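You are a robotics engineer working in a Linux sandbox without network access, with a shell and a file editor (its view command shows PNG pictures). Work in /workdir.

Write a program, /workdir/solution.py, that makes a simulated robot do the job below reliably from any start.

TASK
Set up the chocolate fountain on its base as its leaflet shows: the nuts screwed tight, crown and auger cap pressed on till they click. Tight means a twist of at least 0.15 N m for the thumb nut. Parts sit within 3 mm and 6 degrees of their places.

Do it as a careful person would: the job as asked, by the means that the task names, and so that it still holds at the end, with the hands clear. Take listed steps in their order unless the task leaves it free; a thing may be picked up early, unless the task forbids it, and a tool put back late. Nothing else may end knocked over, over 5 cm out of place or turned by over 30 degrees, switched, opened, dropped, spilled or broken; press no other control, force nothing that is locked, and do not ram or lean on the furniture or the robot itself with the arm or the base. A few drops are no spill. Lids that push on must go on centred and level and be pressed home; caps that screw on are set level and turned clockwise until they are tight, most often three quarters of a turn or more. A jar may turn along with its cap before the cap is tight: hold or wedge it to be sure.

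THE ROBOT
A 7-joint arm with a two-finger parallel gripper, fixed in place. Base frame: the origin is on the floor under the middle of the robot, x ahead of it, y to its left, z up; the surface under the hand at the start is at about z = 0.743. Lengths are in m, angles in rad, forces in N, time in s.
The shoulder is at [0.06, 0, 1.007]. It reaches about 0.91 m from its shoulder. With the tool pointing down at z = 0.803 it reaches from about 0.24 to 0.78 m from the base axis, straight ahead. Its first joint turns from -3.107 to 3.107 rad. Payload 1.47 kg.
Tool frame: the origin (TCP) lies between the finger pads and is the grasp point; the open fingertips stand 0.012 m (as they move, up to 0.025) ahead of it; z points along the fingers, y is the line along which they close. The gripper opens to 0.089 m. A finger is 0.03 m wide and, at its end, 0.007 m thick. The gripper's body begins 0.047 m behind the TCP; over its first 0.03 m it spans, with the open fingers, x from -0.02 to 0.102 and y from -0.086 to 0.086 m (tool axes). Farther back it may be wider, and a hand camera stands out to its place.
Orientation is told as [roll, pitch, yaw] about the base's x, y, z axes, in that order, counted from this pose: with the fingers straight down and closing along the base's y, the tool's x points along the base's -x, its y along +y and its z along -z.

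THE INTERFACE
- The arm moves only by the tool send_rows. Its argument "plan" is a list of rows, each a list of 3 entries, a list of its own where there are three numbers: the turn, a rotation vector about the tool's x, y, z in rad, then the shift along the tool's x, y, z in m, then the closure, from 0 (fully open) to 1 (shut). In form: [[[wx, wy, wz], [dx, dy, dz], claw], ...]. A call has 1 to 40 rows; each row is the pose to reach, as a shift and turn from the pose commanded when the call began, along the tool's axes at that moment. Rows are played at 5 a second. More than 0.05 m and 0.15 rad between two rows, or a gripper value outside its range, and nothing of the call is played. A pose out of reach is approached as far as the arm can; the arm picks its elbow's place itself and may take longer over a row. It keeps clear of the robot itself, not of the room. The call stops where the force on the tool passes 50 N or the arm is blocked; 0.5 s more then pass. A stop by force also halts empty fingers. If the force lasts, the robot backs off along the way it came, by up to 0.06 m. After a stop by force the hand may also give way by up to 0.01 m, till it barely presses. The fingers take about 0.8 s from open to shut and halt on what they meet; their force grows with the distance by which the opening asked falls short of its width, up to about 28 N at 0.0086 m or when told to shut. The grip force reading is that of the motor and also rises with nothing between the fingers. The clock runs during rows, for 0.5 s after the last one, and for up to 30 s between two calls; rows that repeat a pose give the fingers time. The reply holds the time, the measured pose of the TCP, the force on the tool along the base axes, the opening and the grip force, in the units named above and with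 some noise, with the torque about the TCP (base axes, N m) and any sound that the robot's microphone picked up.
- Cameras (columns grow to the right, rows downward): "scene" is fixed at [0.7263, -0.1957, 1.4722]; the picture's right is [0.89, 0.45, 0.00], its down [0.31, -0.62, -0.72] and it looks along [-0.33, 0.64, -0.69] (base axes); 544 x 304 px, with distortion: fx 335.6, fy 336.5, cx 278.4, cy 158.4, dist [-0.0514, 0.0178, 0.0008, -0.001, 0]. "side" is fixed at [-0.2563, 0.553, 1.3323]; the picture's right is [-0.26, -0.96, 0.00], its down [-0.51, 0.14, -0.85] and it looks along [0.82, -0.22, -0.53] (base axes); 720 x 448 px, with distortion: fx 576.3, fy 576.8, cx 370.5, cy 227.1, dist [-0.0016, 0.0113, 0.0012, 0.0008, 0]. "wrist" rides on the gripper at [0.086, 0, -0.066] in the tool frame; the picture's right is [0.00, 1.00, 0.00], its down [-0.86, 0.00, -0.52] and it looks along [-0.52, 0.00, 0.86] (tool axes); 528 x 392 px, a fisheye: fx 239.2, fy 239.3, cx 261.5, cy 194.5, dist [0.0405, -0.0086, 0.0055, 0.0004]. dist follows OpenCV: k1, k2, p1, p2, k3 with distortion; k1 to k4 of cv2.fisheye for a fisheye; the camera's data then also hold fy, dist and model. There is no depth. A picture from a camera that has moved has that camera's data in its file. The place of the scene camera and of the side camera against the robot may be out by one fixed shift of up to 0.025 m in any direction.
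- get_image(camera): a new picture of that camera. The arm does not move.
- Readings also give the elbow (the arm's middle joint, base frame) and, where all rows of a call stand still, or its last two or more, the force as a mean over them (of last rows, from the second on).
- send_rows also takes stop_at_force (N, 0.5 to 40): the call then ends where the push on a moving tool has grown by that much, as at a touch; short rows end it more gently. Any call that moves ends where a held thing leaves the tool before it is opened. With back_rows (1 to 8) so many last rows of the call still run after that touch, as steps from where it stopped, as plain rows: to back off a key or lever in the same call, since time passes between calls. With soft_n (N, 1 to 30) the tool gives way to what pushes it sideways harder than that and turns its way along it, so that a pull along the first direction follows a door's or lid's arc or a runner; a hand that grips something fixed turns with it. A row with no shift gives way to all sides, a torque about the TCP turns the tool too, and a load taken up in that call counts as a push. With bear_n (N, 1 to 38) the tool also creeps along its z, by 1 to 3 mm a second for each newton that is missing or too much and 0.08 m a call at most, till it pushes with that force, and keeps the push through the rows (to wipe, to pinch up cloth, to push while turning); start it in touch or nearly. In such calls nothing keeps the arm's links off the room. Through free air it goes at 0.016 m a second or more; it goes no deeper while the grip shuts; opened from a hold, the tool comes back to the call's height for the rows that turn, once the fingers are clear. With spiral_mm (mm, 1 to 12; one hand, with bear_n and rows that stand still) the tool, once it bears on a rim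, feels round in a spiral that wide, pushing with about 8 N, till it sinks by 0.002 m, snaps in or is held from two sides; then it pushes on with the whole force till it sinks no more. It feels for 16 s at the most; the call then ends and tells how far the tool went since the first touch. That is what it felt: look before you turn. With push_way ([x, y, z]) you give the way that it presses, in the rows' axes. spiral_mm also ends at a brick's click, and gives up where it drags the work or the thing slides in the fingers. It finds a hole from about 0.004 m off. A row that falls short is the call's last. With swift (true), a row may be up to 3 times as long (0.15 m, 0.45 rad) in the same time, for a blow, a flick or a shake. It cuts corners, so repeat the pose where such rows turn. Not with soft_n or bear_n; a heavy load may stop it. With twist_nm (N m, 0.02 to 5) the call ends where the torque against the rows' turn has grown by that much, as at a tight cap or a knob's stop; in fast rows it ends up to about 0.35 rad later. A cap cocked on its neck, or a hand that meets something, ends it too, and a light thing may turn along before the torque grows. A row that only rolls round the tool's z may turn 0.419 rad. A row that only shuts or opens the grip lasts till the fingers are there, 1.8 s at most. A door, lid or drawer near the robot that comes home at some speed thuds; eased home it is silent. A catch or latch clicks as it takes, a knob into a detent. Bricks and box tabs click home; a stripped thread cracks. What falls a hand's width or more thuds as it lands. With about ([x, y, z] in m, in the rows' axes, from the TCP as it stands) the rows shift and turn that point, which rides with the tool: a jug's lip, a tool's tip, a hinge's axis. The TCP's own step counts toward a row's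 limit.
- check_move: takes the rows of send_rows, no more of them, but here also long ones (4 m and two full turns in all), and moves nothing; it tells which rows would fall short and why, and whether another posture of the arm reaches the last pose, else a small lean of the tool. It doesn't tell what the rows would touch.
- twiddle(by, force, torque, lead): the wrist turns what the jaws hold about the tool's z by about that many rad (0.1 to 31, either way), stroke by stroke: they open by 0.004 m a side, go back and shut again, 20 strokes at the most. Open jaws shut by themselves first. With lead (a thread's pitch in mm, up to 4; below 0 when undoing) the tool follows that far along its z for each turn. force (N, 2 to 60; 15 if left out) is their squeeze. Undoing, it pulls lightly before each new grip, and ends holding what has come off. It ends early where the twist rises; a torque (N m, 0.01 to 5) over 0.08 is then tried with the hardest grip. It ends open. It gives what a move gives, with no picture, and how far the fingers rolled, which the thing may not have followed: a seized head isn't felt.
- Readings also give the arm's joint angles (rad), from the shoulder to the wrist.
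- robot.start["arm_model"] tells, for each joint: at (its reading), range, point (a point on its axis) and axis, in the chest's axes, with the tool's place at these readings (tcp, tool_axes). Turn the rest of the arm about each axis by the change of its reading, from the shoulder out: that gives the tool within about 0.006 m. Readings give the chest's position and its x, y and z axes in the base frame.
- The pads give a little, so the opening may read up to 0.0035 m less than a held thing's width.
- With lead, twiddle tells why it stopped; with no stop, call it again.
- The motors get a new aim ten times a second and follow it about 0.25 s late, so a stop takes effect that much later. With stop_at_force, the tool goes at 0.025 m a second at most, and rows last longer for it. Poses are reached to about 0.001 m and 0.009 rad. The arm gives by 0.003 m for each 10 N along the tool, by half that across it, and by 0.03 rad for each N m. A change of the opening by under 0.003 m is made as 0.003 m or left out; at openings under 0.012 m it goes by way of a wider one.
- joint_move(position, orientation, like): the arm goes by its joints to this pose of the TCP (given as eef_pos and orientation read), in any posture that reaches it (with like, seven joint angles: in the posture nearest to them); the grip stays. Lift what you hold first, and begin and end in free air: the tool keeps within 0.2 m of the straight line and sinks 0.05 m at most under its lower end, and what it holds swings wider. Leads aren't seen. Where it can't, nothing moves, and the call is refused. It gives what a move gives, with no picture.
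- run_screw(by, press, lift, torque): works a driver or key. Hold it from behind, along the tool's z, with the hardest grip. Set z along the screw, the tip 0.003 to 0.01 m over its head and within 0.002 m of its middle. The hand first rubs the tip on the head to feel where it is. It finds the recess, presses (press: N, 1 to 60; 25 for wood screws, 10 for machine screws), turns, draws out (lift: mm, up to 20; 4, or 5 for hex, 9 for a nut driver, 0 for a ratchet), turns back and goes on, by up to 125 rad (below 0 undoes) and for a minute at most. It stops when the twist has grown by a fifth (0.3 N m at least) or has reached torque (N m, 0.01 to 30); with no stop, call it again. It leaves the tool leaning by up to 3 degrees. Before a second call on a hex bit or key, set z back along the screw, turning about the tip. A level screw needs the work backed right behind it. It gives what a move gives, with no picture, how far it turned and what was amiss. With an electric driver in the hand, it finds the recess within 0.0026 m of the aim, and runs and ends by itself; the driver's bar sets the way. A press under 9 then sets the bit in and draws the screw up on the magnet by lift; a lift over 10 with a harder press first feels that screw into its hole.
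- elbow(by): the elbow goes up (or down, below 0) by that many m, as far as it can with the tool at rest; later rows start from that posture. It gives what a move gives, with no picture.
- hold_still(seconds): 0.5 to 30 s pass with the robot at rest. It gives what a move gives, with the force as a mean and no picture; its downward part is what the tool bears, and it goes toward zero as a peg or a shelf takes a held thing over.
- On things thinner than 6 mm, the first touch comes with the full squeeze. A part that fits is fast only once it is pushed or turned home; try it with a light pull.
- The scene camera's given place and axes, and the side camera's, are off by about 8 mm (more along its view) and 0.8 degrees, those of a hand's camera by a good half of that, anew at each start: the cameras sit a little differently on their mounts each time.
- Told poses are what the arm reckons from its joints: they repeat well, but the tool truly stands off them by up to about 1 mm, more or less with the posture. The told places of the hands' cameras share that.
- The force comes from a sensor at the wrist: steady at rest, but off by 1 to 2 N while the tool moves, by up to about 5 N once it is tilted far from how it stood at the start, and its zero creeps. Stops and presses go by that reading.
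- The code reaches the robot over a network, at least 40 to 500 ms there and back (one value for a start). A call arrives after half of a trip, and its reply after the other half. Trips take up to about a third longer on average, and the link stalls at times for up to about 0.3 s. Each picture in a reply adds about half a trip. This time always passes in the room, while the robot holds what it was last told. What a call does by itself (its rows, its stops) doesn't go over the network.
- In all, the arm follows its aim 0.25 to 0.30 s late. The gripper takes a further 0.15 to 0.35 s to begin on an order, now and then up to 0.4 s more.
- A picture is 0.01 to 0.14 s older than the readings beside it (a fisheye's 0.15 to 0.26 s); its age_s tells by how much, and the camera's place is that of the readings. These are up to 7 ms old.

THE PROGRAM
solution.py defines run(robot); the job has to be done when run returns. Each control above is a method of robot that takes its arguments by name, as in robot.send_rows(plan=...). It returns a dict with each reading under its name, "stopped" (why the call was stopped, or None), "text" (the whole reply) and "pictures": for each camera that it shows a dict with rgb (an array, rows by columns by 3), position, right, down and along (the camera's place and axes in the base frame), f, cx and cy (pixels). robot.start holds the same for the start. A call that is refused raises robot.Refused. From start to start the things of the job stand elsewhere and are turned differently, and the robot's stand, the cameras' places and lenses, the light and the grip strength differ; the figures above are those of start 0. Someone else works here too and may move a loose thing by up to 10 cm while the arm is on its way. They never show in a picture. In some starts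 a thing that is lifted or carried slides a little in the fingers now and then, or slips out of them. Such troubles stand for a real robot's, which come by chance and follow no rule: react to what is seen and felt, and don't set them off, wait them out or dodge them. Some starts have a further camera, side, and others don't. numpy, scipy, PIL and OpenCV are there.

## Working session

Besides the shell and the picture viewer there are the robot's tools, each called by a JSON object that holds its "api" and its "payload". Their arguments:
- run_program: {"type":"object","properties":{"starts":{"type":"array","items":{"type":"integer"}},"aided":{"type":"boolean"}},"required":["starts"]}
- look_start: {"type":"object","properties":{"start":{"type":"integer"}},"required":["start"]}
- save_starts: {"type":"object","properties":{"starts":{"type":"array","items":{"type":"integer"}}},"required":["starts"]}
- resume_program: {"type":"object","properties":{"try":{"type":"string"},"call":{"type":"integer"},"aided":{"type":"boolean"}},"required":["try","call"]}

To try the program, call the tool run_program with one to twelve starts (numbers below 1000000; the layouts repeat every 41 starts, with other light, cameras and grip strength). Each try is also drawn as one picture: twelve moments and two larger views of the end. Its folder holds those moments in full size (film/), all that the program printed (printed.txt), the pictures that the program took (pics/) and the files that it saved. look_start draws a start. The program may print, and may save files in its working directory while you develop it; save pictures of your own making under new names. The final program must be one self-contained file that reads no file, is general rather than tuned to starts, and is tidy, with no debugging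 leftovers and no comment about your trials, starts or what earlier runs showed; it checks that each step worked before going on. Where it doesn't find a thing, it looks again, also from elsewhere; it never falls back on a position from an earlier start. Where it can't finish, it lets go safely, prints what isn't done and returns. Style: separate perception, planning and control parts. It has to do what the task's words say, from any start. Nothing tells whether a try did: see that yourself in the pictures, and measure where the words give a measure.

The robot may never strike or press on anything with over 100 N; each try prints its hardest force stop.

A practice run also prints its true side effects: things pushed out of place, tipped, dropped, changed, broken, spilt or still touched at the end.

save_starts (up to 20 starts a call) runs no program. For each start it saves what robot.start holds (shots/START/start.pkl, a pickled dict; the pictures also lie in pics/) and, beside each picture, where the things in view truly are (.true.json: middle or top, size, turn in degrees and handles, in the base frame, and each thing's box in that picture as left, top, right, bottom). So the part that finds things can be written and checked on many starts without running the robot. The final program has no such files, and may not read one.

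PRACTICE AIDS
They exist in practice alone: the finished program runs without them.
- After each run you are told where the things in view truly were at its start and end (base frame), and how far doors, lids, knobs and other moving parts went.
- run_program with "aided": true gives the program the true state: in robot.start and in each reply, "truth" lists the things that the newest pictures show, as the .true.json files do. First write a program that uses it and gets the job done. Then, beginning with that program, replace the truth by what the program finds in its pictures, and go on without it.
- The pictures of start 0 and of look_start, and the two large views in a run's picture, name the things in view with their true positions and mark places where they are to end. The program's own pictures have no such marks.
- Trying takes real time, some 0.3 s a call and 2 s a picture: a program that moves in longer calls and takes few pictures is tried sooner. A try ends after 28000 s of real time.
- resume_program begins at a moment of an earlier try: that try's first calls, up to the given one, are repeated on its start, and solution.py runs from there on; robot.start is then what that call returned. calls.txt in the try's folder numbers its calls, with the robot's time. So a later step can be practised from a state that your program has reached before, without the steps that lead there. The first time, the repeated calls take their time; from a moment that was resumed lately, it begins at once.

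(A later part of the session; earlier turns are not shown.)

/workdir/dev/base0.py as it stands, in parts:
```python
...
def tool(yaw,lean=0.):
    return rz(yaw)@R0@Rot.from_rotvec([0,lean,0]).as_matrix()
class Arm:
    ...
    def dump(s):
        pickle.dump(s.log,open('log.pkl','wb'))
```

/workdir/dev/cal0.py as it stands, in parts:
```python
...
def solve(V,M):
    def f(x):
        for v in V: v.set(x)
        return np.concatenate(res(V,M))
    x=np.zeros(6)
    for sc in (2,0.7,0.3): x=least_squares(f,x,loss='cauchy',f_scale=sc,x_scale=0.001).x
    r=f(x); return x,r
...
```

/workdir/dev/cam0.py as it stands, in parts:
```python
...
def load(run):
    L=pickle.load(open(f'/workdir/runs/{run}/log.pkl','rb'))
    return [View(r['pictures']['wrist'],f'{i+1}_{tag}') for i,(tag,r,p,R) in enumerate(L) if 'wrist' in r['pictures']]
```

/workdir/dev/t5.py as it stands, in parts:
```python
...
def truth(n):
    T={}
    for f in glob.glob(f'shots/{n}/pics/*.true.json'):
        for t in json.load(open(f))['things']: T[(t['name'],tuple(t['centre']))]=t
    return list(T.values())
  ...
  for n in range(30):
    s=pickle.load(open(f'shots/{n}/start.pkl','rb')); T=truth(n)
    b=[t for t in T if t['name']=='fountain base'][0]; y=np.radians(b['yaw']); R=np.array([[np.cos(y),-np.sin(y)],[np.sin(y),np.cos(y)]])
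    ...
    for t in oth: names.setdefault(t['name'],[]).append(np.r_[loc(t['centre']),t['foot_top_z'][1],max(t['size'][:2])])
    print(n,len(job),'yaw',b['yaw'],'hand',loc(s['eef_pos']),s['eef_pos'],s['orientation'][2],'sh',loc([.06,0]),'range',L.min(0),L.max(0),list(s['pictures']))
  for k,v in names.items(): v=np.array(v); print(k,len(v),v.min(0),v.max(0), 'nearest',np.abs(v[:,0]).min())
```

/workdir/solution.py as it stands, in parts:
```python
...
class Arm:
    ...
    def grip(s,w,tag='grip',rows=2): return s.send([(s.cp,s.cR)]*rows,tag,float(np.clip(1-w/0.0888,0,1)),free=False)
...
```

View /workdir/tmp/a.png

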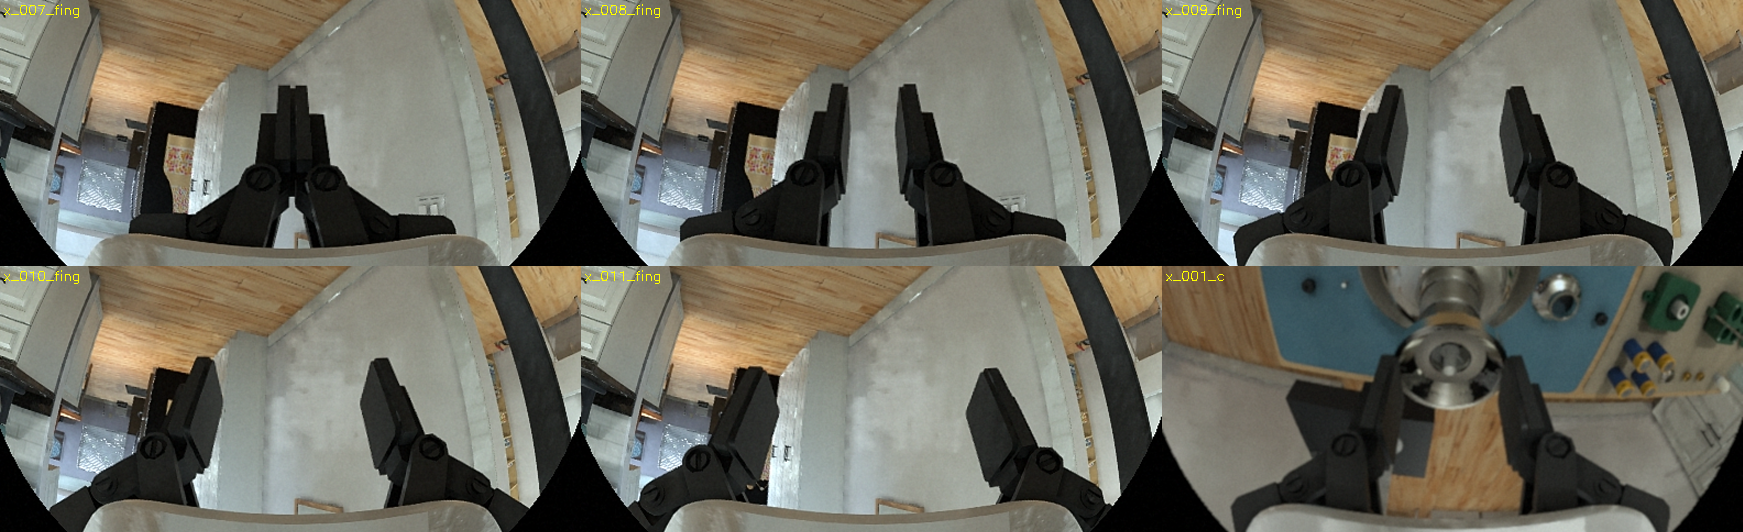

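```bash
cd /workdir && cat dev/exp/e8.py | head -50; echo ------; cat dev/exp/e11.py | head -50; ls runs
```

```text
def run(robot):
    a=Arm(robot); a.claw=1.; B=np.array([0.5503,-0.107,0.815])
    g=np.array([-0.006,0,0.022]); lean=np.radians(-20); h=np.radians(-120); R=att(h,lean)
    G=a.p+a.R@g; G[:2]+=[0.0002,-0.0002]
    def arc(p0,p1,dz=0,step=8,tag='',**kw):
        n=int(np.ceil(abs(p1-p0)/step)); L=[]
        for k in range(1,n+1):
            Q=att(h+np.radians(p0+(p1-p0)*k/n),lean); L.append((G+dz*k/n*UP-Q@g,Q))
        return a.send(L+[L[-1]],tag,free=False,**kw)
    now=-40
    for k in range(40):
        w=45 if k<3 else 52
        a.grip(0.028,tag=None,rows=1); arc(now,w,step=22,swift=True,tag=None if k not in(0,3) else 'back'); a.grip(0,rows=1,tag=None if k not in (0,3) else 'grip')
        arc(w,-w,twist_nm=0.25,tag=f'arc{k}'); now=-w
        if k%4==3 or a.rep['stopped']:
            a.snap('n'); print([ (t['centre'],t['yaw'],t['tilt']) for t in a.find('nut') if t['centre'][2]>0.8])
        if a.rep['stopped']: print(a.rep['text']); break
        G[2]-=0.001*2*w/360
    a.still()
------
def rim(B,az,side=1):
    r=dirv(az); s=np.radians(47.5); z=-np.cos(s)*r-np.sin(s)*UP; x=side*np.cross(UP,r); R=np.c_[x,np.cross(z,x),z]
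    top=B+0.092*r+0.0205*UP
    return top+z*(0.020-0.025),R
def run(robot):
    a=Arm(robot); B=np.array([0.5502,-0.1072,0.815]); o=azim(B)
    p,R=rim(B,o+np.radians(130),-1)
    a.travel(p-0.05*R[:,2]+0.1*UP,o+np.radians(40),zs=1.05,claw=0.78); print(a.rep['joint angles'])
    a.move(p-0.05*R[:,2],R,hold=1); a.move(p,R,step=0.01,hold=2); a.snap('rim'); a.grip(0); a.snap('rim',names=['base']); print(a.rep['joint angles'])
    for d in range(130,230,20):
        L=[rim(B,o+np.radians(d+k*2.5),-1) for k in range(1,9)]
        a.send(L+[L[-1]],f'arc{d+20}',free=False); a.snap('rim',names=['base']); print(a.rep['joint angles'])
    a.grip(0.02); a.move(a.cp-0.05*a.cR[:,2],hold=1); a.snap('rim',names=['base'])
003_start4
004_start0
005_start0
006_start0
006_start18
006_start4
007_start4
008_start4
009_start4
010_start7
011_start7
012_start7
013_start7
014_start7
015_start7
016_start7
017_start7
018_start7
019_start7
020_start7
```

```bash
cd /workdir && cat > dev/src/00_head.py <<'E'
"""Sets up the chocolate fountain on its base, in the order of its leaflet.

The order is: shaft seal, auger, tower, three thumb nuts, crumb screen, the four tiers from
the largest to the smallest, crown, auger cap.

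The file has five parts: geometry and shapes, perception, planning, control, and the job.
Lengths are in m unless a table says mm, angles in rad, forces in N.
"""
import itertools

import cv2
import numpy as np
from scipy.ndimage import distance_transform_edt, gaussian_filter1d
from scipy.optimize import least_squares
from scipy.spatial.transform import Rotation
E
cat > dev/src/10_geometry.py <<'E'
# ======================================================================================
# Geometry
# ======================================================================================

MM = 0.001
DEG = np.pi / 180
UP = np.array([0.0, 0.0, 1.0])
TABLE_Z = 0.743


class Trouble(Exception):
    """A step cannot go on as planned."""


def rotation(vector):
    return Rotation.from_rotvec(vector).as_matrix()


def rotation_vector(matrix):
    return Rotation.from_matrix(matrix).as_rotvec()


def direction(heading):
    """The level unit vector (or vectors) with that heading."""
    heading = np.asarray(heading, float)
    return np.stack([np.cos(heading), np.sin(heading), 0 * heading], -1)


def heading_of(vector):
    return np.arctan2(vector[..., 1], vector[..., 0])


def wrap(angle, period=2 * np.pi):
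    return (angle + period / 2) % period - period / 2


def norm(vectors):
    return np.linalg.norm(vectors, axis=-1)


def unit(vectors):
    return vectors / (norm(vectors)[..., None] + 1e-12)


def level(vector):
    return vector * [1.0, 1.0, 0.0]


def attitude(heading, lean=0.0):
    """Tool axes with the camera toward `heading`; with `lean` the fingers point that way too."""
    return rotation(heading * UP) @ np.diag([1.0, -1.0, -1.0]) @ rotation([0.0, lean, 0.0])


class Pose:
    """A place p and axes R. `a @ b` chains two poses, `a @ points` carries points out of a."""

    def __init__(self, p=(0.0, 0.0, 0.0), R=np.eye(3)):
        self.p = np.array(p, float)
        self.R = np.array(R, float)

    def __matmul__(self, other):
        if isinstance(other, Pose):
            return Pose(self.p + self.R @ other.p, self.R @ other.R)
        return np.asarray(other, float) @ self.R.T + self.p

    def inverse(self):
        return Pose(-self.p @ self.R, self.R.T)

    def shifted(self, shift):
        return Pose(self.p + shift, self.R)

    def turned(self, vector, centre):
        """This pose after a turn by a rotation vector about a point."""
        turn = rotation(vector)
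        return Pose(centre + turn @ (self.p - centre), turn @ self.R)

    def toward(self, goal, share):
        turn = rotation_vector(self.R.T @ goal.R)
        return Pose(self.p + share * (goal.p - self.p), self.R @ rotation(share * turn))

    def gap(self, other):
        """The distance and the angle to another pose."""
        return norm(other.p - self.p), norm(rotation_vector(self.R.T @ other.R))

    @property
    def axis(self):
        return self.R[:, 2]

    @property
    def tilt(self):
        return np.arccos(np.clip(self.R[2, 2], -1, 1))

    @property
    def yaw(self):
        return np.arctan2(self.R[1, 0] - self.R[0, 1], self.R[0, 0] + self.R[1, 1])


def upright(p, yaw=0.0):
    return Pose(p, rotation(yaw * UP))


def line(start, goal, step=0.04, turn=0.12):
    """Poses on the straight way from start (left out) to goal."""
    distance, angle = start.gap(goal)
    count = int(np.ceil(max(distance / step, angle / turn, 1)))
    return [start.toward(goal, k / count) for k in range(1, count + 1)]


E
cat > dev/src/41_kinematics.py <<'E'
# ======================================================================================
# Planning
# ======================================================================================


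class Kinematics:
    """The arm's joints, for many poses at once."""

    FREE = [0, 1, 3, 4, 5, 6]  # the third joint stays at zero, which keeps the elbow up

    def __init__(self, start):
        model = start["arm_model"]
        chest = Pose(start["chest position"], np.transpose(start["chest axes"]))
        self.at = np.array(model["at"])
        self.limits = np.array(model["range"])
        self.points = chest @ model["point"]
        self.axes = unit(np.array(model["axis"]) @ chest.R.T)
        self.tool = chest @ Pose(model["tcp"], np.transpose(model["tool_axes"]))
        self.shoulder = self.points[0]

    def outward(self, point):
        """The heading from the shoulder to a point."""
        return heading_of(point - self.shoulder)

    def forward(self, joints):
        """Tool places, tool axes, joint axes and joint points for rows of joint angles."""
        R = np.tile(np.eye(3), (len(joints), 1, 1))
        shift = np.zeros((len(joints), 3))
        axes, points = [], []
        for i in range(7):
            axes.append(R @ self.axes[i])
            points.append(R @ self.points[i] + shift)
            turn = rotation(axes[i] * (joints[:, i:i + 1] - self.at[i]))
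            R = turn @ R
            shift = np.einsum("nij,nj->ni", turn, shift - points[i]) + points[i]
        return R @ self.tool.p + shift, R @ self.tool.R, np.stack(axes, 1), np.stack(points, 1)

    def inverse(self, poses, near=None):
        """Joint angles for each pose, and how awkward they are (infinite if out of reach)."""
        places = np.array([pose.p for pose in poses])
        axes = np.array([pose.R for pose in poses])
        joints = self._seed(places, axes) if near is None else np.array(near, float)
        joints = np.broadcast_to(joints, (len(poses), 7)).copy()
        for _ in range(30):
            p, R, joint_axes, joint_points = self.forward(joints)
            error = np.c_[places - p, 0.3 * rotation_vector(axes @ R.transpose(0, 2, 1))]
            if norm(error).max() < 1e-4:
                break
            jacobian = np.concatenate(
                [np.cross(joint_axes, p[:, None] - joint_points), 0.3 * joint_axes], 2)[:, self.FREE]
            step = np.linalg.solve(jacobian @ jacobian.transpose(0, 2, 1) + 1e-4 * np.eye(6),
                                   jacobian @ error[..., None])[..., 0]
            joints[:, self.FREE] += step / np.maximum(norm(step) / 0.5, 1)[:, None]
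        if near is None:
            joints = wrap(joints)
        return joints, np.where(norm(error) < 5e-4, self._awkwardness(joints), np.inf)

    def _seed(self, places, axes):
        joints = np.tile([0.0, 0.1, 0.0, 1.5, 0.0, 1.2, 0.0], (len(places), 1))
        joints[:, 0] = self.outward(places - 0.2 * axes[:, :, 2])
        heading = heading_of(axes[:, :, 1]) + np.pi / 2
        joints[:, 6] = wrap(joints[:, 0] - heading)
        return joints

    def _awkwardness(self, joints):
        """Grows near a straight elbow, a straight wrist and the ends of the joints' ranges."""
        room = np.minimum(joints - self.limits[:, 0], self.limits[:, 1] - joints).min(1)
        elbow, wrist = joints[:, 3], joints[:, 5]
        cost = (np.clip((1.0 - elbow) / 0.3, 0, None) ** 2 + np.clip((0.6 - wrist) / 0.3, 0, None) ** 2
                + np.clip((0.4 - room) / 0.3, 0, None) ** 2 + 0.1 * joints[:, 4] ** 2)
        return np.where((room > 0.06) & (elbow > 0.68) & (wrist > 0.25), cost, np.inf)


E
cat > dev/t6.py <<'E'
import pickle,time
exec(open('dev/src/00_head.py').read()+open('dev/src/10_geometry.py').read()+open('dev/src/41_kinematics.py').read())
np.set_printoptions(suppress=True,linewidth=220,precision=2)
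s=pickle.load(open('shots/7/start.pkl','rb')); K=Kinematics(s)
H=np.arange(-180,180,15)*DEG
print('heading        ',' '.join(f'{h/DEG:4.0f}' for h in H))
for lean,z in ((0,0.76),(0,0.85),(0,1.15),(31,0.97),(45,0.77),(55,0.78),(55,0.88),(55,1.03),(-20,0.85)):
  for r in (0.22,0.3,0.5,0.6,0.69,0.77,0.83):
    P=[Pose(K.shoulder*[1,1,0]+[r,0,z],attitude(h,lean*DEG)) for h in H]
    t=time.time(); q,c=K.inverse(P); t=time.time()-t
    print(f'{lean:3d} {z:4.2f} r{r:4.2f} ',' '.join('   .' if not np.isfinite(x) else f'{x:4.1f}' for x in c))
print(t)
E
python3 dev/t6.py
```

```text
heading         -180 -165 -150 -135 -120 -105  -90  -75  -60  -45  -30  -15    0   15   30   45   60   75   90  105  120  135  150  165
  0 0.76 r0.22     .    .    .    .    .    .    .    .    .    .    .    .    .    .    .    .    .    .    .    .    .    .    .    .
  0 0.76 r0.30     .  1.3  0.8  0.8  0.8  0.8  0.8  0.8  0.8  0.8  0.8  0.8  0.8  0.8  0.8  0.8  0.8  0.8  0.8  0.8  0.8  0.8  0.8  1.3
  0 0.76 r0.50     .  0.6  0.0  0.0  0.0  0.0  0.0  0.0  0.0  0.0  0.0  0.0  0.0  0.0  0.0  0.0  0.0  0.0  0.0  0.0  0.0  0.0  0.0  0.6
  0 0.76 r0.60     .  0.6  0.0  0.0  0.0  0.0  0.0  0.0  0.0  0.0  0.0  0.0  0.0  0.0  0.0  0.0  0.0  0.0  0.0  0.0  0.0  0.0  0.0  0.6
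  0 0.76 r0.69     .  0.6  0.0  0.0  0.0  0.0  0.0  0.0  0.0  0.0  0.0  0.0  0.0  0.0  0.0  0.0  0.0  0.0  0.0  0.0  0.0  0.0  0.0  0.6
  0 0.76 r0.77     .    .    .    .    .    .    .    .    .    .    .    .    .    .    .    .    .    .    .    .    .    .    .    .
  0 0.76 r0.83     .    .    .    .    .    .    .    .    .    .    .    .    .    .    .    .    .    .    .    .    .    .    .    .
  0 0.85 r0.22     .  0.9  0.9  0.9  0.9  0.9  0.9  0.9  0.9  0.9  0.9  0.9  0.9  0.9  0.9  0.9  0.9  0.9  0.9  0.9  0.9  0.9  0.9  0.9
  0 0.85 r0.30     .  0.6  0.0  0.0  0.0  0.0  0.0  0.0  0.0  0.0  0.0  0.0  0.0  0.0  0.0  0.0  0.0  0.0  0.0  0.0  0.0  0.0  0.0  0.6
  0 0.85 r0.50     .  0.6  0.0  0.0  0.0  0.0  0.0  0.0  0.0  0.0  0.0  0.0  0.0  0.0  0.0  0.0  0.0  0.0  0.0  0.0  0.0  0.0  0.0  0.6
  0 0.85 r0.60     .  0.6  0.0  0.0  0.0  0.0  0.0  0.0  0.0  0.0  0.0  0.0  0.0  0.0  0.0  0.0  0.0  0.0  0.0  0.0  0.0  0.0  0.0  0.6
  0 0.85 r0.69     .  0.6  0.0  0.0  0.0  0.0  0.0  0.0  0.0  0.0  0.0  0.0  0.0  0.0  0.0  0.0  0.0  0.0  0.0  0.0  0.0  0.0  0.0  0.6
  0 0.85 r0.77     .    .    .    .    .    .    .    .    .    .    .    .    .    .    .    .    .    .    .    .    .    .    .    .
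  0 0.85 r0.83     .    .    .    .    .    .    .    .    .    .    .    .    .    .    .    .    .    .    .    .    .    .    .    .
  0 1.15 r0.22     .  0.6  0.0  0.0  0.0  0.0  0.0  0.0  0.0  0.0  0.0  0.0  0.0  0.0  0.0  0.0  0.0  0.0  0.0  0.0  0.0  0.0  0.0  0.6
  0 1.15 r0.30     .  0.6  0.0  0.0  0.0  0.0  0.0  0.0  0.0  0.0  0.0  0.0  0.0  0.0  0.0  0.0  0.0  0.0  0.0  0.0  0.0  0.0  0.0  0.6
  0 1.15 r0.50     .  0.6  0.0  0.0  0.0  0.0  0.0  0.0  0.0  0.0  0.0  0.0  0.0  0.0  0.0  0.0  0.0  0.0  0.0  0.0  0.0  0.0  0.0  0.6
  0 1.15 r0.60     .    .    .    .    .    .    .    .    .    .    .    .    .    .    .    .    .    .    .    .    .    .    .    .
  0 1.15 r0.69     .    .    .    .    .    .    .    .    .    .    .    .    .    .    .    .    .    .    .    .    .    .    .    .
  0 1.15 r0.77     .    .    .    .    .    .    .    .    .    .    .    .    .    .    .    .    .    .    .    .    .    .    .    .
  0 1.15 r0.83     .    .    .    .    .    .    .    .    .    .    .    .    .    .    .    .    .    .    .    .    .    .    .    .
 31 0.97 r0.22     .  1.3  0.4  0.0  0.0  0.0  0.0  0.0  0.2  0.6  1.0    .    .    .  1.0  0.6  0.2  0.0  0.0  0.0  0.0  0.0  0.4  1.3
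 31 0.97 r0.30     .  1.2  0.3  0.0  0.0  0.0  0.0  0.0  0.0  0.1  0.4  0.7  0.8  0.7  0.4  0.1  0.0  0.0  0.0  0.0  0.0  0.0  0.3  1.2
 31 0.97 r0.50     .  0.9  0.1  0.0  0.0  0.0  0.0  0.0  0.0  0.0  0.1  0.5  0.8  0.5  0.1  0.0  0.0  0.0  0.0  0.0  0.0  0.0  0.1  0.9
 31 0.97 r0.60     .    .    .    .  0.3  0.0  0.0  0.0  0.0  0.0  0.0  0.3  0.6  0.3  0.0  0.0  0.0  0.0  0.0  0.0  0.3    .    .    .
 31 0.97 r0.69     .    .    .    .    .    .    .  0.0  0.0  0.0  0.0  0.1  0.2  0.1  0.0  0.0  0.0  0.0    .    .    .    .    .    .
 31 0.97 r0.77     .    .    .    .    .    .    .    .    .  0.3  0.0  0.0  0.0  0.0  0.0  0.3    .    .    .    .    .    .    .    .
 31 0.97 r0.83     .    .    .    .    .    .    .    .    .    .    .    .    .    .    .    .    .    .    .    .    .    .    .    .
 45 0.77 r0.22     .    .    .  1.0  0.7  0.5  0.4  0.5  1.1    .    .    .    .    .    .    .  1.1  0.5  0.4  0.5  0.7  1.0    .    .
 45 0.77 r0.30     .    .  1.1  0.6  0.3  0.2  0.2  0.2  0.3  0.6  1.0  1.7    .  1.7  1.0  0.6  0.3  0.2  0.2  0.2  0.3  0.6  1.1    .
 45 0.77 r0.50     .  1.1  0.3  0.0  0.0  0.0  0.1  0.1  0.2  0.3  0.6  1.5    .  1.5  0.6  0.3  0.2  0.1  0.1  0.0  0.0  0.0  0.3  1.1
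 45 0.77 r0.60     .    .    .    .  0.8  0.0  0.1  0.1  0.2  0.2  0.8    .    .    .  0.8  0.2  0.2  0.1  0.1  0.0  0.8    .    .    .
 45 0.77 r0.69     .    .    .    .    .    .  1.0  0.1  0.1  0.2  0.8    .    .    .  0.8  0.2  0.1  0.1  1.0    .    .    .    .    .
 45 0.77 r0.77     .    .    .    .    .    .    .    .  0.4  0.1  0.6    .    .    .  0.6  0.1  0.4    .    .    .    .    .    .    .
 45 0.77 r0.83     .    .    .    .    .    .    .    .    .    .  0.5    .    .    .  0.5    .    .    .    .    .    .    .    .    .
 55 0.78 r0.22     .    .    .  1.2  0.9  0.8  0.8  0.8  0.9    .    .    .    .    .    .    .  0.9  0.8  0.8  0.8  0.9  1.2    .    .
 55 0.78 r0.30     .    .  1.2  0.7  0.5  0.4  0.4  0.4  0.6  0.9  1.3    .    .    .  1.3  0.9  0.6  0.4  0.4  0.4  0.5  0.7  1.2    .
 55 0.78 r0.50     .    .  0.6  0.0  0.0  0.1  0.1  0.1  0.2  0.3  0.6  1.5    .  1.5  0.6  0.3  0.2  0.1  0.1  0.1  0.0  0.0  0.6    .
 55 0.78 r0.60     .    .    .    .    .  0.1  0.1  0.1  0.2  0.3  0.4  1.1    .  1.1  0.4  0.3  0.2  0.1  0.1  0.1    .    .    .    .
 55 0.78 r0.69     .    .    .    .    .    .    .  0.1  0.2  0.2  0.5  1.4    .  1.4  0.5  0.2  0.2  0.1    .    .    .    .    .    .
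 55 0.78 r0.77     .    .    .    .    .    .    .    .  0.3  0.2  0.5    .    .    .  0.5  0.2  0.3    .    .    .    .    .    .    .
 55 0.78 r0.83     .    .    .    .    .    .    .    .    .    .  0.4    .    .    .  0.4    .    .    .    .    .    .    .    .    .
 55 0.88 r0.22     .    .  1.1  0.6  0.3  0.1  0.0  0.2  1.0    .    .    .    .    .    .    .  1.0  0.2  0.0  0.1  0.3  0.6  1.1    .
 55 0.88 r0.30     .    .  0.8  0.3  0.1  0.0  0.1  0.1  0.3  1.0    .    .    .    .    .  1.0  0.3  0.1  0.1  0.0  0.1  0.3  0.8    .
 55 0.88 r0.50     .    .  0.7  0.0  0.0  0.1  0.1  0.1  0.2  0.2  0.4  1.2    .  1.2  0.4  0.2  0.2  0.1  0.1  0.1  0.0  0.0  0.7    .
 55 0.88 r0.60     .    .    .    .    .  0.1  0.1  0.1  0.2  0.2  0.4  1.6    .  1.6  0.4  0.2  0.2  0.1  0.1  0.1    .    .    .    .
 55 0.88 r0.69     .    .    .    .    .    .    .  0.1  0.1  0.2  0.5    .    .    .  0.5  0.2  0.1  0.1    .    .    .    .    .    .
 55 0.88 r0.77     .    .    .    .    .    .    .    .  0.1  0.2  0.4    .    .    .  0.4  0.2  0.1    .    .    .    .    .    .    .
 55 0.88 r0.83     .    .    .    .    .    .    .    .    .  0.8  0.2    .    .    .  0.2  0.8    .    .    .    .    .    .    .    .
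 55 1.03 r0.22     .    .  0.6  0.1  0.0  0.0  0.0  0.1  0.1  0.4  0.9    .    .    .  0.9  0.4  0.1  0.1  0.0  0.0  0.0  0.1  0.6    .
 55 1.03 r0.30     .  1.2  0.3  0.0  0.0  0.0  0.1  0.1  0.1  0.2  0.8    .    .    .  0.8  0.2  0.1  0.1  0.1  0.0  0.0  0.0  0.3  1.2
 55 1.03 r0.50     .    .    .  0.8  0.0  0.1  0.1  0.1  0.1  0.1  0.2    .    .    .  0.2  0.1  0.1  0.1  0.1  0.1  0.0  0.8    .    .
 55 1.03 r0.60     .    .    .    .    .  1.1  0.1  0.1  0.1  0.1  0.3    .    .    .  0.3  0.1  0.1  0.1  0.1  1.1    .    .    .    .
 55 1.03 r0.69     .    .    .    .    .    .    .  0.1  0.1  0.1  0.2    .    .    .  0.2  0.1  0.1  0.1    .    .    .    .    .    .
 55 1.03 r0.77     .    .    .    .    .    .    .    .  0.7  0.1  0.1  1.4    .  1.4  0.1  0.1  0.7    .    .    .    .    .    .    .
 55 1.03 r0.83     .    .    .    .    .    .    .    .    .    .  0.1  0.8    .  0.8  0.1    .    .    .    .    .    .    .    .    .
-20 0.85 r0.22     .    .    .    .    .  1.0  0.6  0.3  0.1  0.0  0.0  0.0  0.0  0.0  0.0  0.0  0.1  0.3  0.6  1.0    .    .    .    .
-20 0.85 r0.30     .  1.8  1.1  0.6  0.2  0.1  0.0  0.0  0.0  0.0  0.0  0.0  0.0  0.0  0.0  0.0  0.0  0.0  0.0  0.1  0.2  0.6  1.1  1.8
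-20 0.85 r0.50     .  1.0  0.5  0.1  0.0  0.0  0.0  0.0  0.0  0.0  0.0  0.0  0.0  0.0  0.0  0.0  0.0  0.0  0.0  0.0  0.0  0.1  0.5  1.0
-20 0.85 r0.60     .  0.4  0.1  0.0  0.0  0.0  0.0  0.0  0.0  0.0  0.0  0.0  0.0  0.0  0.0  0.0  0.0  0.0  0.0  0.0  0.0  0.0  0.1  0.4
-20 0.85 r0.69     .  0.1  0.0  0.0  0.0  0.0  0.0    .    .    .    .    .    .    .    .    .    .    .  0.0  0.0  0.0  0.0  0.0  0.1
-20 0.85 r0.77     .  0.2  0.1  1.0    .    .    .    .    .    .    .    .    .    .    .    .    .    .    .    .    .  1.0  0.1  0.2
-20 0.85 r0.83     .    .    .    .    .    .    .    .    .    .    .    .    .    .    .    .    .    .    .    .    .    .    .    .
0.010092973709106445
```

```bash
cd /workdir && cat > dev/t7.py <<'E'
import sys; sys.path.insert(0,'dev')
import pickle,time,json,glob
exec(open('dev/src/00_head.py').read()+open('dev/src/10_geometry.py').read())
from t5 import truth
def proj(pic,P):
    q=(P-pic['position'])@np.c_[pic['right'],pic['down'],pic['along']]; k=pic['dist']
    r=np.hypot(q[...,0],q[...,1])+1e-9
    if pic['model']=='radial':
        t=r/np.maximum(q[...,2],1e-3); d=t*(1+k[0]*t*t+k[1]*t**4)
    else:
        t=np.arctan2(r,q[...,2]); d=t*(1+k[0]*t*t+k[1]*t**4)
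    return q[...,:2]*(d/r)[...,None]*[pic['f'],pic['fy']]+[pic['cx'],pic['cy']]
X,Y=np.meshgrid(np.arange(-.3,1.0,.005),np.arange(.9,-.9,-.005)); P=np.stack([X,Y,0*X+.743],-1)
ims=[]
for n in range(30):
    s=pickle.load(open(f'shots/{n}/start.pkl','rb')); im=[]
    for c in('scene','wrist','side'):
        pic=s['pictures'][c]; uv=proj(pic,P).astype(np.float32); o=cv2.remap(cv2.GaussianBlur(pic['rgb'],(0,0),1),uv[...,0],uv[...,1],cv2.INTER_LINEAR).astype(np.float32)+1
        b=(o[...,2]>1.25*o[...,0])&(o[...,1]>1.12*o[...,0])&(o[...,2]>30)&(o[...,2]<1.5*o[...,1]); im.append(b*255)
        if c=='wrist': col=np.median(o[b],0)
    im=np.uint8(np.stack(im,-1)); T=truth(n)
    for t in T: cv2.circle(im,(int((t['centre'][0]+.3)/.005),int((.9-t['centre'][1])/.005)),1,(0,0,255),-1)
    cv2.putText(im,str(n),(5,20),0,.6,(0,255,255)); ims.append(im[20:340,50:]); print(n,col,end='; ')
cv2.imwrite('tmp/a.png',np.vstack([np.hstack(ims[i:i+10]) for i in(0,10,20)]))
E
python3 dev/t7.py
```

```text
0 [ 65.  98. 107.]; 1 [65. 87. 92.]; 2 [ 73. 100. 105.]; 3 [102. 141. 150.]; 4 [52. 79. 89.]; 5 [61. 84. 87.]; 6 [ 89. 124. 136.]; 7 [ 65.  93. 101.]; 8 [ 70.  97. 104.]; 9 [ 65.  93. 104.]; 10 [ 77. 105. 109.]; 11 [ 70.  97. 103.]; 12 [ 82. 110. 116.]; 13 [ 66.  94. 100.]; 14 [ 65.  93. 101.]; 15 [ 71.  98. 104.]; 16 [ 75.  99. 101.]; 17 [54. 77. 81.]; 18 [ 82. 108. 114.]; 19 [65. 91. 96.]; 20 [ 78. 111. 119.]; 21 [61. 85. 88.]; 22 [ 81. 111. 114.]; 23 [ 82. 125. 142.]; 24 [ 78. 107. 111.]; 25 [ 70.  98. 104.]; 26 [ 76. 102. 107.]; 27 [ 69.  98. 107.]; 28 [ 65.  94. 102.]; 29 [ 82. 113. 121.]; 
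```

View /workdir/tmp/a.png

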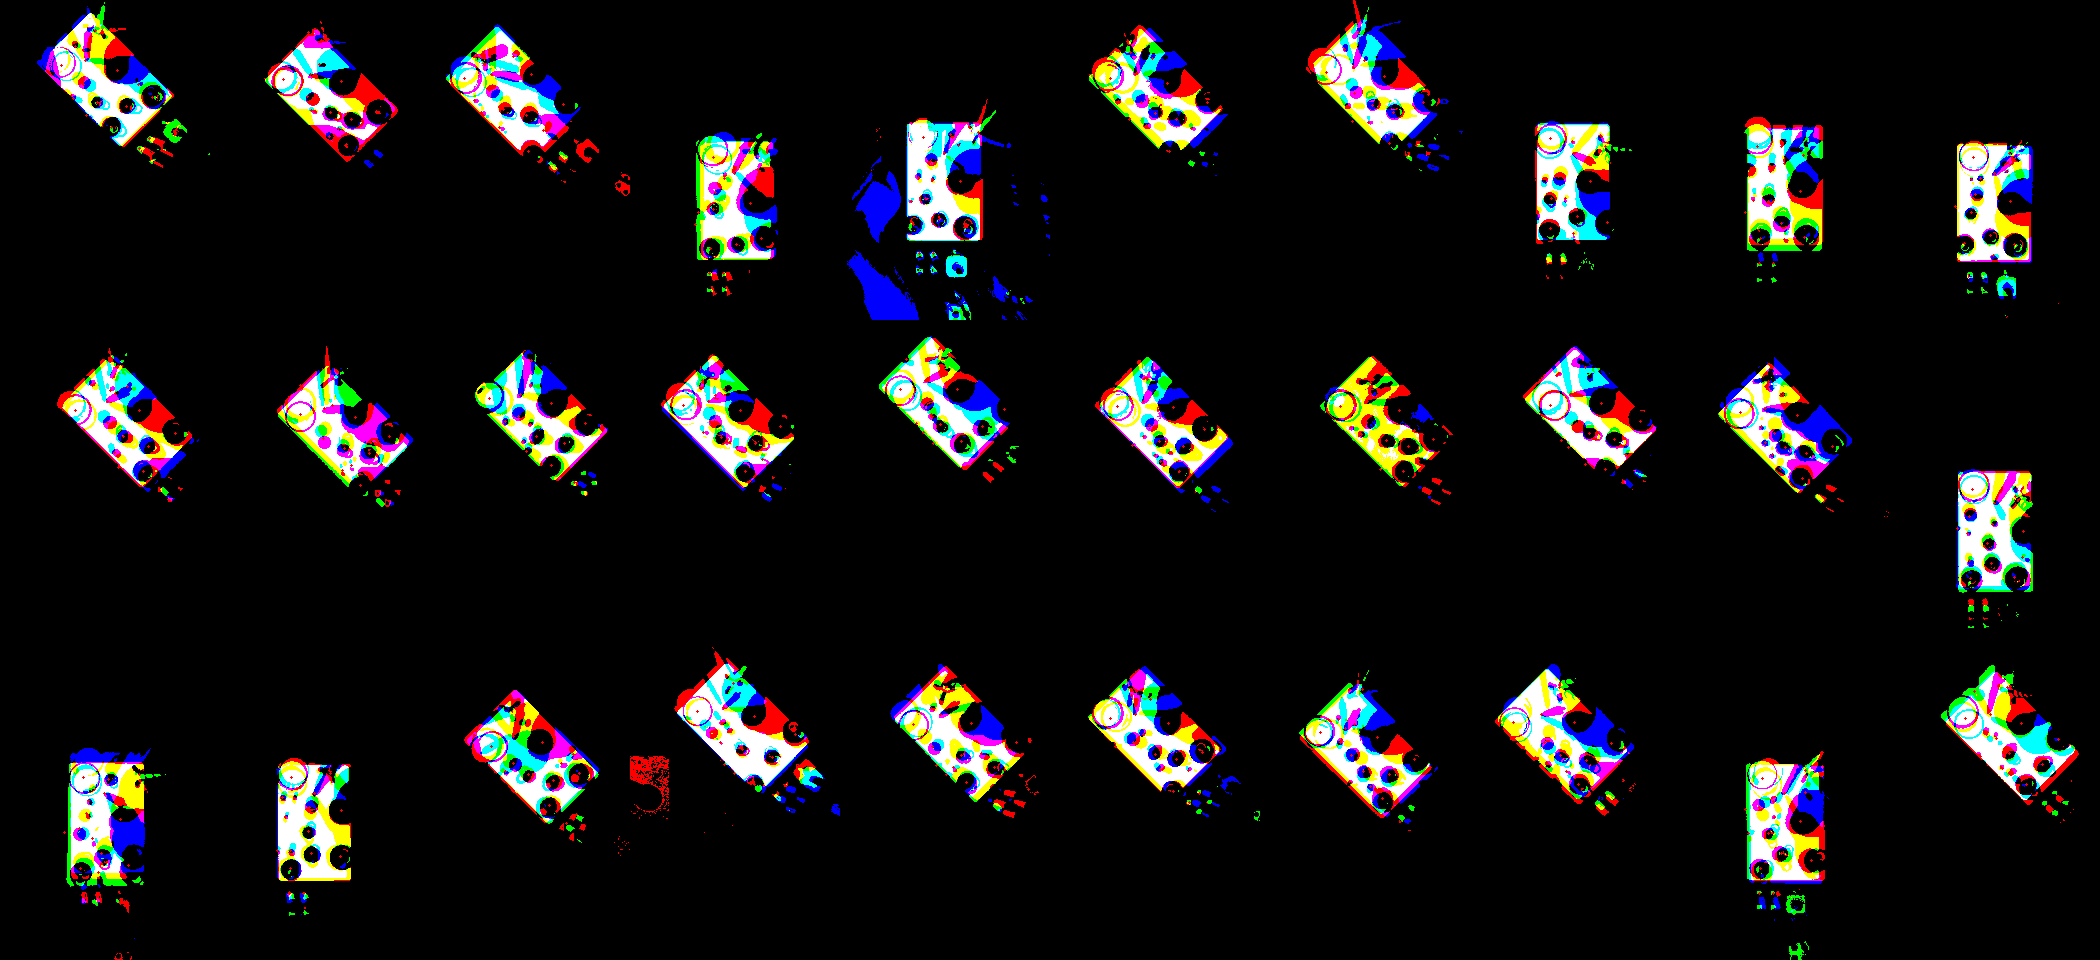

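```bash
cd /workdir && cat > dev/src/30_views.py <<'E'
# ======================================================================================
# Perception
# ======================================================================================

CAMERA_PITCH = np.arcsin(0.51693)
CAMERA_MOUNT = Pose([0.0864, 0.0, -0.0669],
                    [[0, -np.cos(CAMERA_PITCH), -np.sin(CAMERA_PITCH)],
                     [1, 0, 0],
                     [0, -np.sin(CAMERA_PITCH), np.cos(CAMERA_PITCH)]])
MAT_SIZE = np.array([0.59, 0.38])


def nudged(pose, change):
    """A pose after a small shift and turn, six numbers along its own axes."""
    return pose @ Pose(change[:3], rotation(change[3:6]))


def sample(image, pixels, how=cv2.INTER_LINEAR):
    """The image's values at pixel places given in an array of any shape."""
    flat = pixels.reshape(-1, 2).astype(np.float32)
    grid = np.resize(flat, (len(flat) // 1024 + 1, 1024, 2))
    values = cv2.remap(image, grid[..., 0], grid[..., 1], how)
    return values.reshape(1024 * len(grid), -1)[:len(flat)].reshape(pixels.shape[:-1] + image.shape[2:])


class Picture:
    """A picture with its camera's lens and place."""

    def __init__(self, data):
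        self.rgb = np.ascontiguousarray(data["rgb"])
        self.focus = np.array([data["f"], data.get("fy", data["f"])])
        self.centre = np.array([data["cx"], data["cy"]])
        self.fisheye = data.get("model") == "fisheye"
        bend = np.array(data.get("dist", np.zeros(4)), float)
        self.bend = bend[:4] if self.fisheye else np.r_[bend[:2], 0, 0]
        self.camera = Pose(data["position"], np.c_[data["right"], data["down"], data["along"]])

    def pixels(self, points, camera=None):
        camera = camera or self.camera
        q = (points - camera.p) @ camera.R
        off_axis = np.hypot(q[..., 0], q[..., 1]) + 1e-12
        if self.fisheye:
            t = np.arctan2(off_axis, q[..., 2])
        else:
            t = np.minimum(off_axis / np.maximum(q[..., 2], 1e-6), 3.0)
        t2, k = t * t, self.bend
        bent = t * (1 + t2 * (k[0] + t2 * (k[1] + t2 * (k[2] + t2 * k[3]))))
        return q[..., :2] * (bent / off_axis)[..., None] * self.focus + self.centre


def find_mat(pictures):
    """The pose of the blue mat, x along its length: the rectangle that covers most blue."""
    cell, half = 0.005, 240
    steps = cell * np.arange(-half, half + 1)
    x, y = np.meshgrid(steps, steps)
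    ground = np.stack([x, y, np.full_like(x, TABLE_Z)], -1)
    votes = np.zeros(x.shape, np.float32)
    for picture in pictures:
        smooth = cv2.GaussianBlur(picture.rgb, (0, 0), 1)
        red, green, blue = np.moveaxis(sample(smooth, picture.pixels(ground)) + 1.0, -1, 0)
        votes += (blue > 1.25 * red) & (green > 1.12 * red) & (blue < 1.5 * green) & (blue > 30)
    votes = np.minimum(votes, 2) ** 2
    box = tuple(int(size) for size in MAT_SIZE / cell // 2 * 2 + 1)
    best = (0.0, None)
    for degrees in range(180):
        turn = cv2.getRotationMatrix2D((half, half), degrees, 1)
        cover = cv2.blur(cv2.warpAffine(votes, turn, votes.shape), box)
        row, column = np.unravel_index(cover.argmax(), cover.shape)
        if cover[row, column] > best[0]:
            axes = upright([0, 0, TABLE_Z], degrees * DEG)
            best = (cover[row, column], axes @ Pose([steps[column], steps[row], 0]))
    if best[0] < 0.3:
        raise Trouble("the mat with the parts is not in sight")
    return best[1]


E
cat > dev/src/50_arm.py <<'E'
# ======================================================================================
# Control
# ======================================================================================


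class Arm:
    """Moves the arm, and keeps track of the pose that it was last told (its aim)."""

    def __init__(self, robot):
        self.robot = robot
        self.kinematics = Kinematics(robot.start)
        self._read(robot.start)
        self.aim = self.pose
        self.claw = 0.0

    def _read(self, reply):
        axes = Rotation.from_euler("xyz", reply["orientation"]).as_matrix() @ np.diag([-1.0, 1.0, -1.0])
        self.pose = Pose(reply["eef_pos"], axes)
        self.force = np.array(reply["wrist_force"])
        self.torque = np.array(reply["torque"])
        self.width = reply["gripper_width"]
        self.joints = np.array(reply["joint angles"])
        self.stopped = reply["stopped"]
        self.text = reply["text"]

    def _rows(self, poses, claws):
        steps = [self.aim.inverse() @ pose for pose in poses]
        return [[rotation_vector(step.R).tolist(), step.p.tolist(), float(claw)]
                for step, claw in zip(steps, claws)]

    def play(self, poses, claws=None, **options):
        """Goes through the poses; tells whether it got to their end."""
        claws = [self.claw] * len(poses) if claws is None else claws
        for first in range(0, len(poses), 40):
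            part, part_claws = poses[first:first + 40], claws[first:first + 40]
            self._read(self.robot.send_rows(plan=self._rows(part, part_claws), **options))
            self.claw = part_claws[-1]
            if self.stopped:
                self.aim = self.pose
                return False
            self.aim = part[-1]
        return True

    def move(self, goal, step=0.04, turn=0.12, rest=1, **options):
        return self.play(line(self.aim, goal, step, turn) + [goal] * rest, **options)

    def swing(self, goal, joints):
        """Goes by the joints, through free air."""
        angles = Rotation.from_matrix(goal.R @ np.diag([-1.0, 1.0, -1.0])).as_euler("xyz")
        self._read(self.robot.joint_move(position=goal.p.tolist(), orientation=angles.tolist(),
                                         like=[float(angle) for angle in joints]))
        self.aim = self.pose if self.stopped else goal
        return not self.stopped

    def open(self, width):
        """Asks for an opening; 0 is the hardest grip."""
        self.play([self.aim], [np.clip(1 - width / FULL_OPENING, 0, 1)])

    def rest(self, seconds=0.5):
        self._read(self.robot.hold_still(seconds=seconds))

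    def picture(self, camera="wrist"):
        return self.robot.get_image(camera=camera)["pictures"][camera]


E
cat > dev/exp/s1.py <<'E'
import pickle
FULL_OPENING=0.0888
def run(robot):
    arm=Arm(robot); K=arm.kinematics; log=[('start',robot.start,arm.pose.p,arm.pose.R,arm.width)]
    mat=find_mat([Picture(p) for p in robot.start['pictures'].values()])
    if mat.R[:,1]@(mat.p-K.shoulder)<0: mat=mat@upright([0,0,0],np.pi)
    print(mat.p,mat.yaw/DEG)
    for k,(u,v) in enumerate([(-.2,-.09),(0,-.09),(.2,-.09),(.2,.1),(0,.1),(-.2,.1)]):
        target=mat@[u,v,0]; C=[]
        for dh in np.arange(-60,61,15)*DEG:
            for slant in np.arange(-10,31,5)*DEG:
                h=K.outward(target)+dh; R=attitude(h,slant+CAMERA_PITCH-15*DEG); sight=np.sin(slant)*direction(h)-np.cos(slant)*UP
                cam=target-sight*0.31/np.cos(slant); C.append((Pose(cam-R@CAMERA_MOUNT.p,R),(slant/(15*DEG))**2+0.3*dh**2))
        q,c=K.inverse([p for p,_ in C]); c=c+[x for _,x in C]; i=c.argmin(); pose=C[i][0]
        arm.swing(pose,q[i]); a=arm.pose; arm.rest()
        print(k,np.round(pose.p,3),round(c[i],2),np.round(a.gap(arm.pose),4),np.round(pose.gap(arm.pose),4),arm.stopped)
        rep=robot.get_image(camera='wrist'); log.append((f's{k}',rep,arm.pose.p,arm.pose.R,arm.width))
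    arm.open(0.0); arm.rest(); log.append(('shut',robot.get_image(camera='wrist'),arm.pose.p,arm.pose.R,arm.width))
    pickle.dump(log,open('log.pkl','wb'))
E
cat dev/src/00_head.py dev/src/10_geometry.py dev/src/30_views.py dev/src/41_kinematics.py dev/src/50_arm.py dev/exp/s1.py > solution.py
python3 - <<'E'
import pickle,time
exec(open('/workdir/solution.py').read())
for n in (0,4,21):
    s=pickle.load(open(f'/workdir/shots/{n}/start.pkl','rb')); t=time.time(); m=find_mat([Picture(p) for p in s['pictures'].values()]); print(m.p,m.yaw/DEG,time.time()-t,s['pictures']['wrist']['model'])
E
```

```text
[0.47729708 0.4065864  0.743     ] 135.0 0.22256898880004883 fisheye
[ 0.47  -0.11   0.743] 89.99999999999999 0.20135855674743652 fisheye
[ 0.47  -0.11   0.743] 89.99999999999999 0.20219802856445312 fisheye
```

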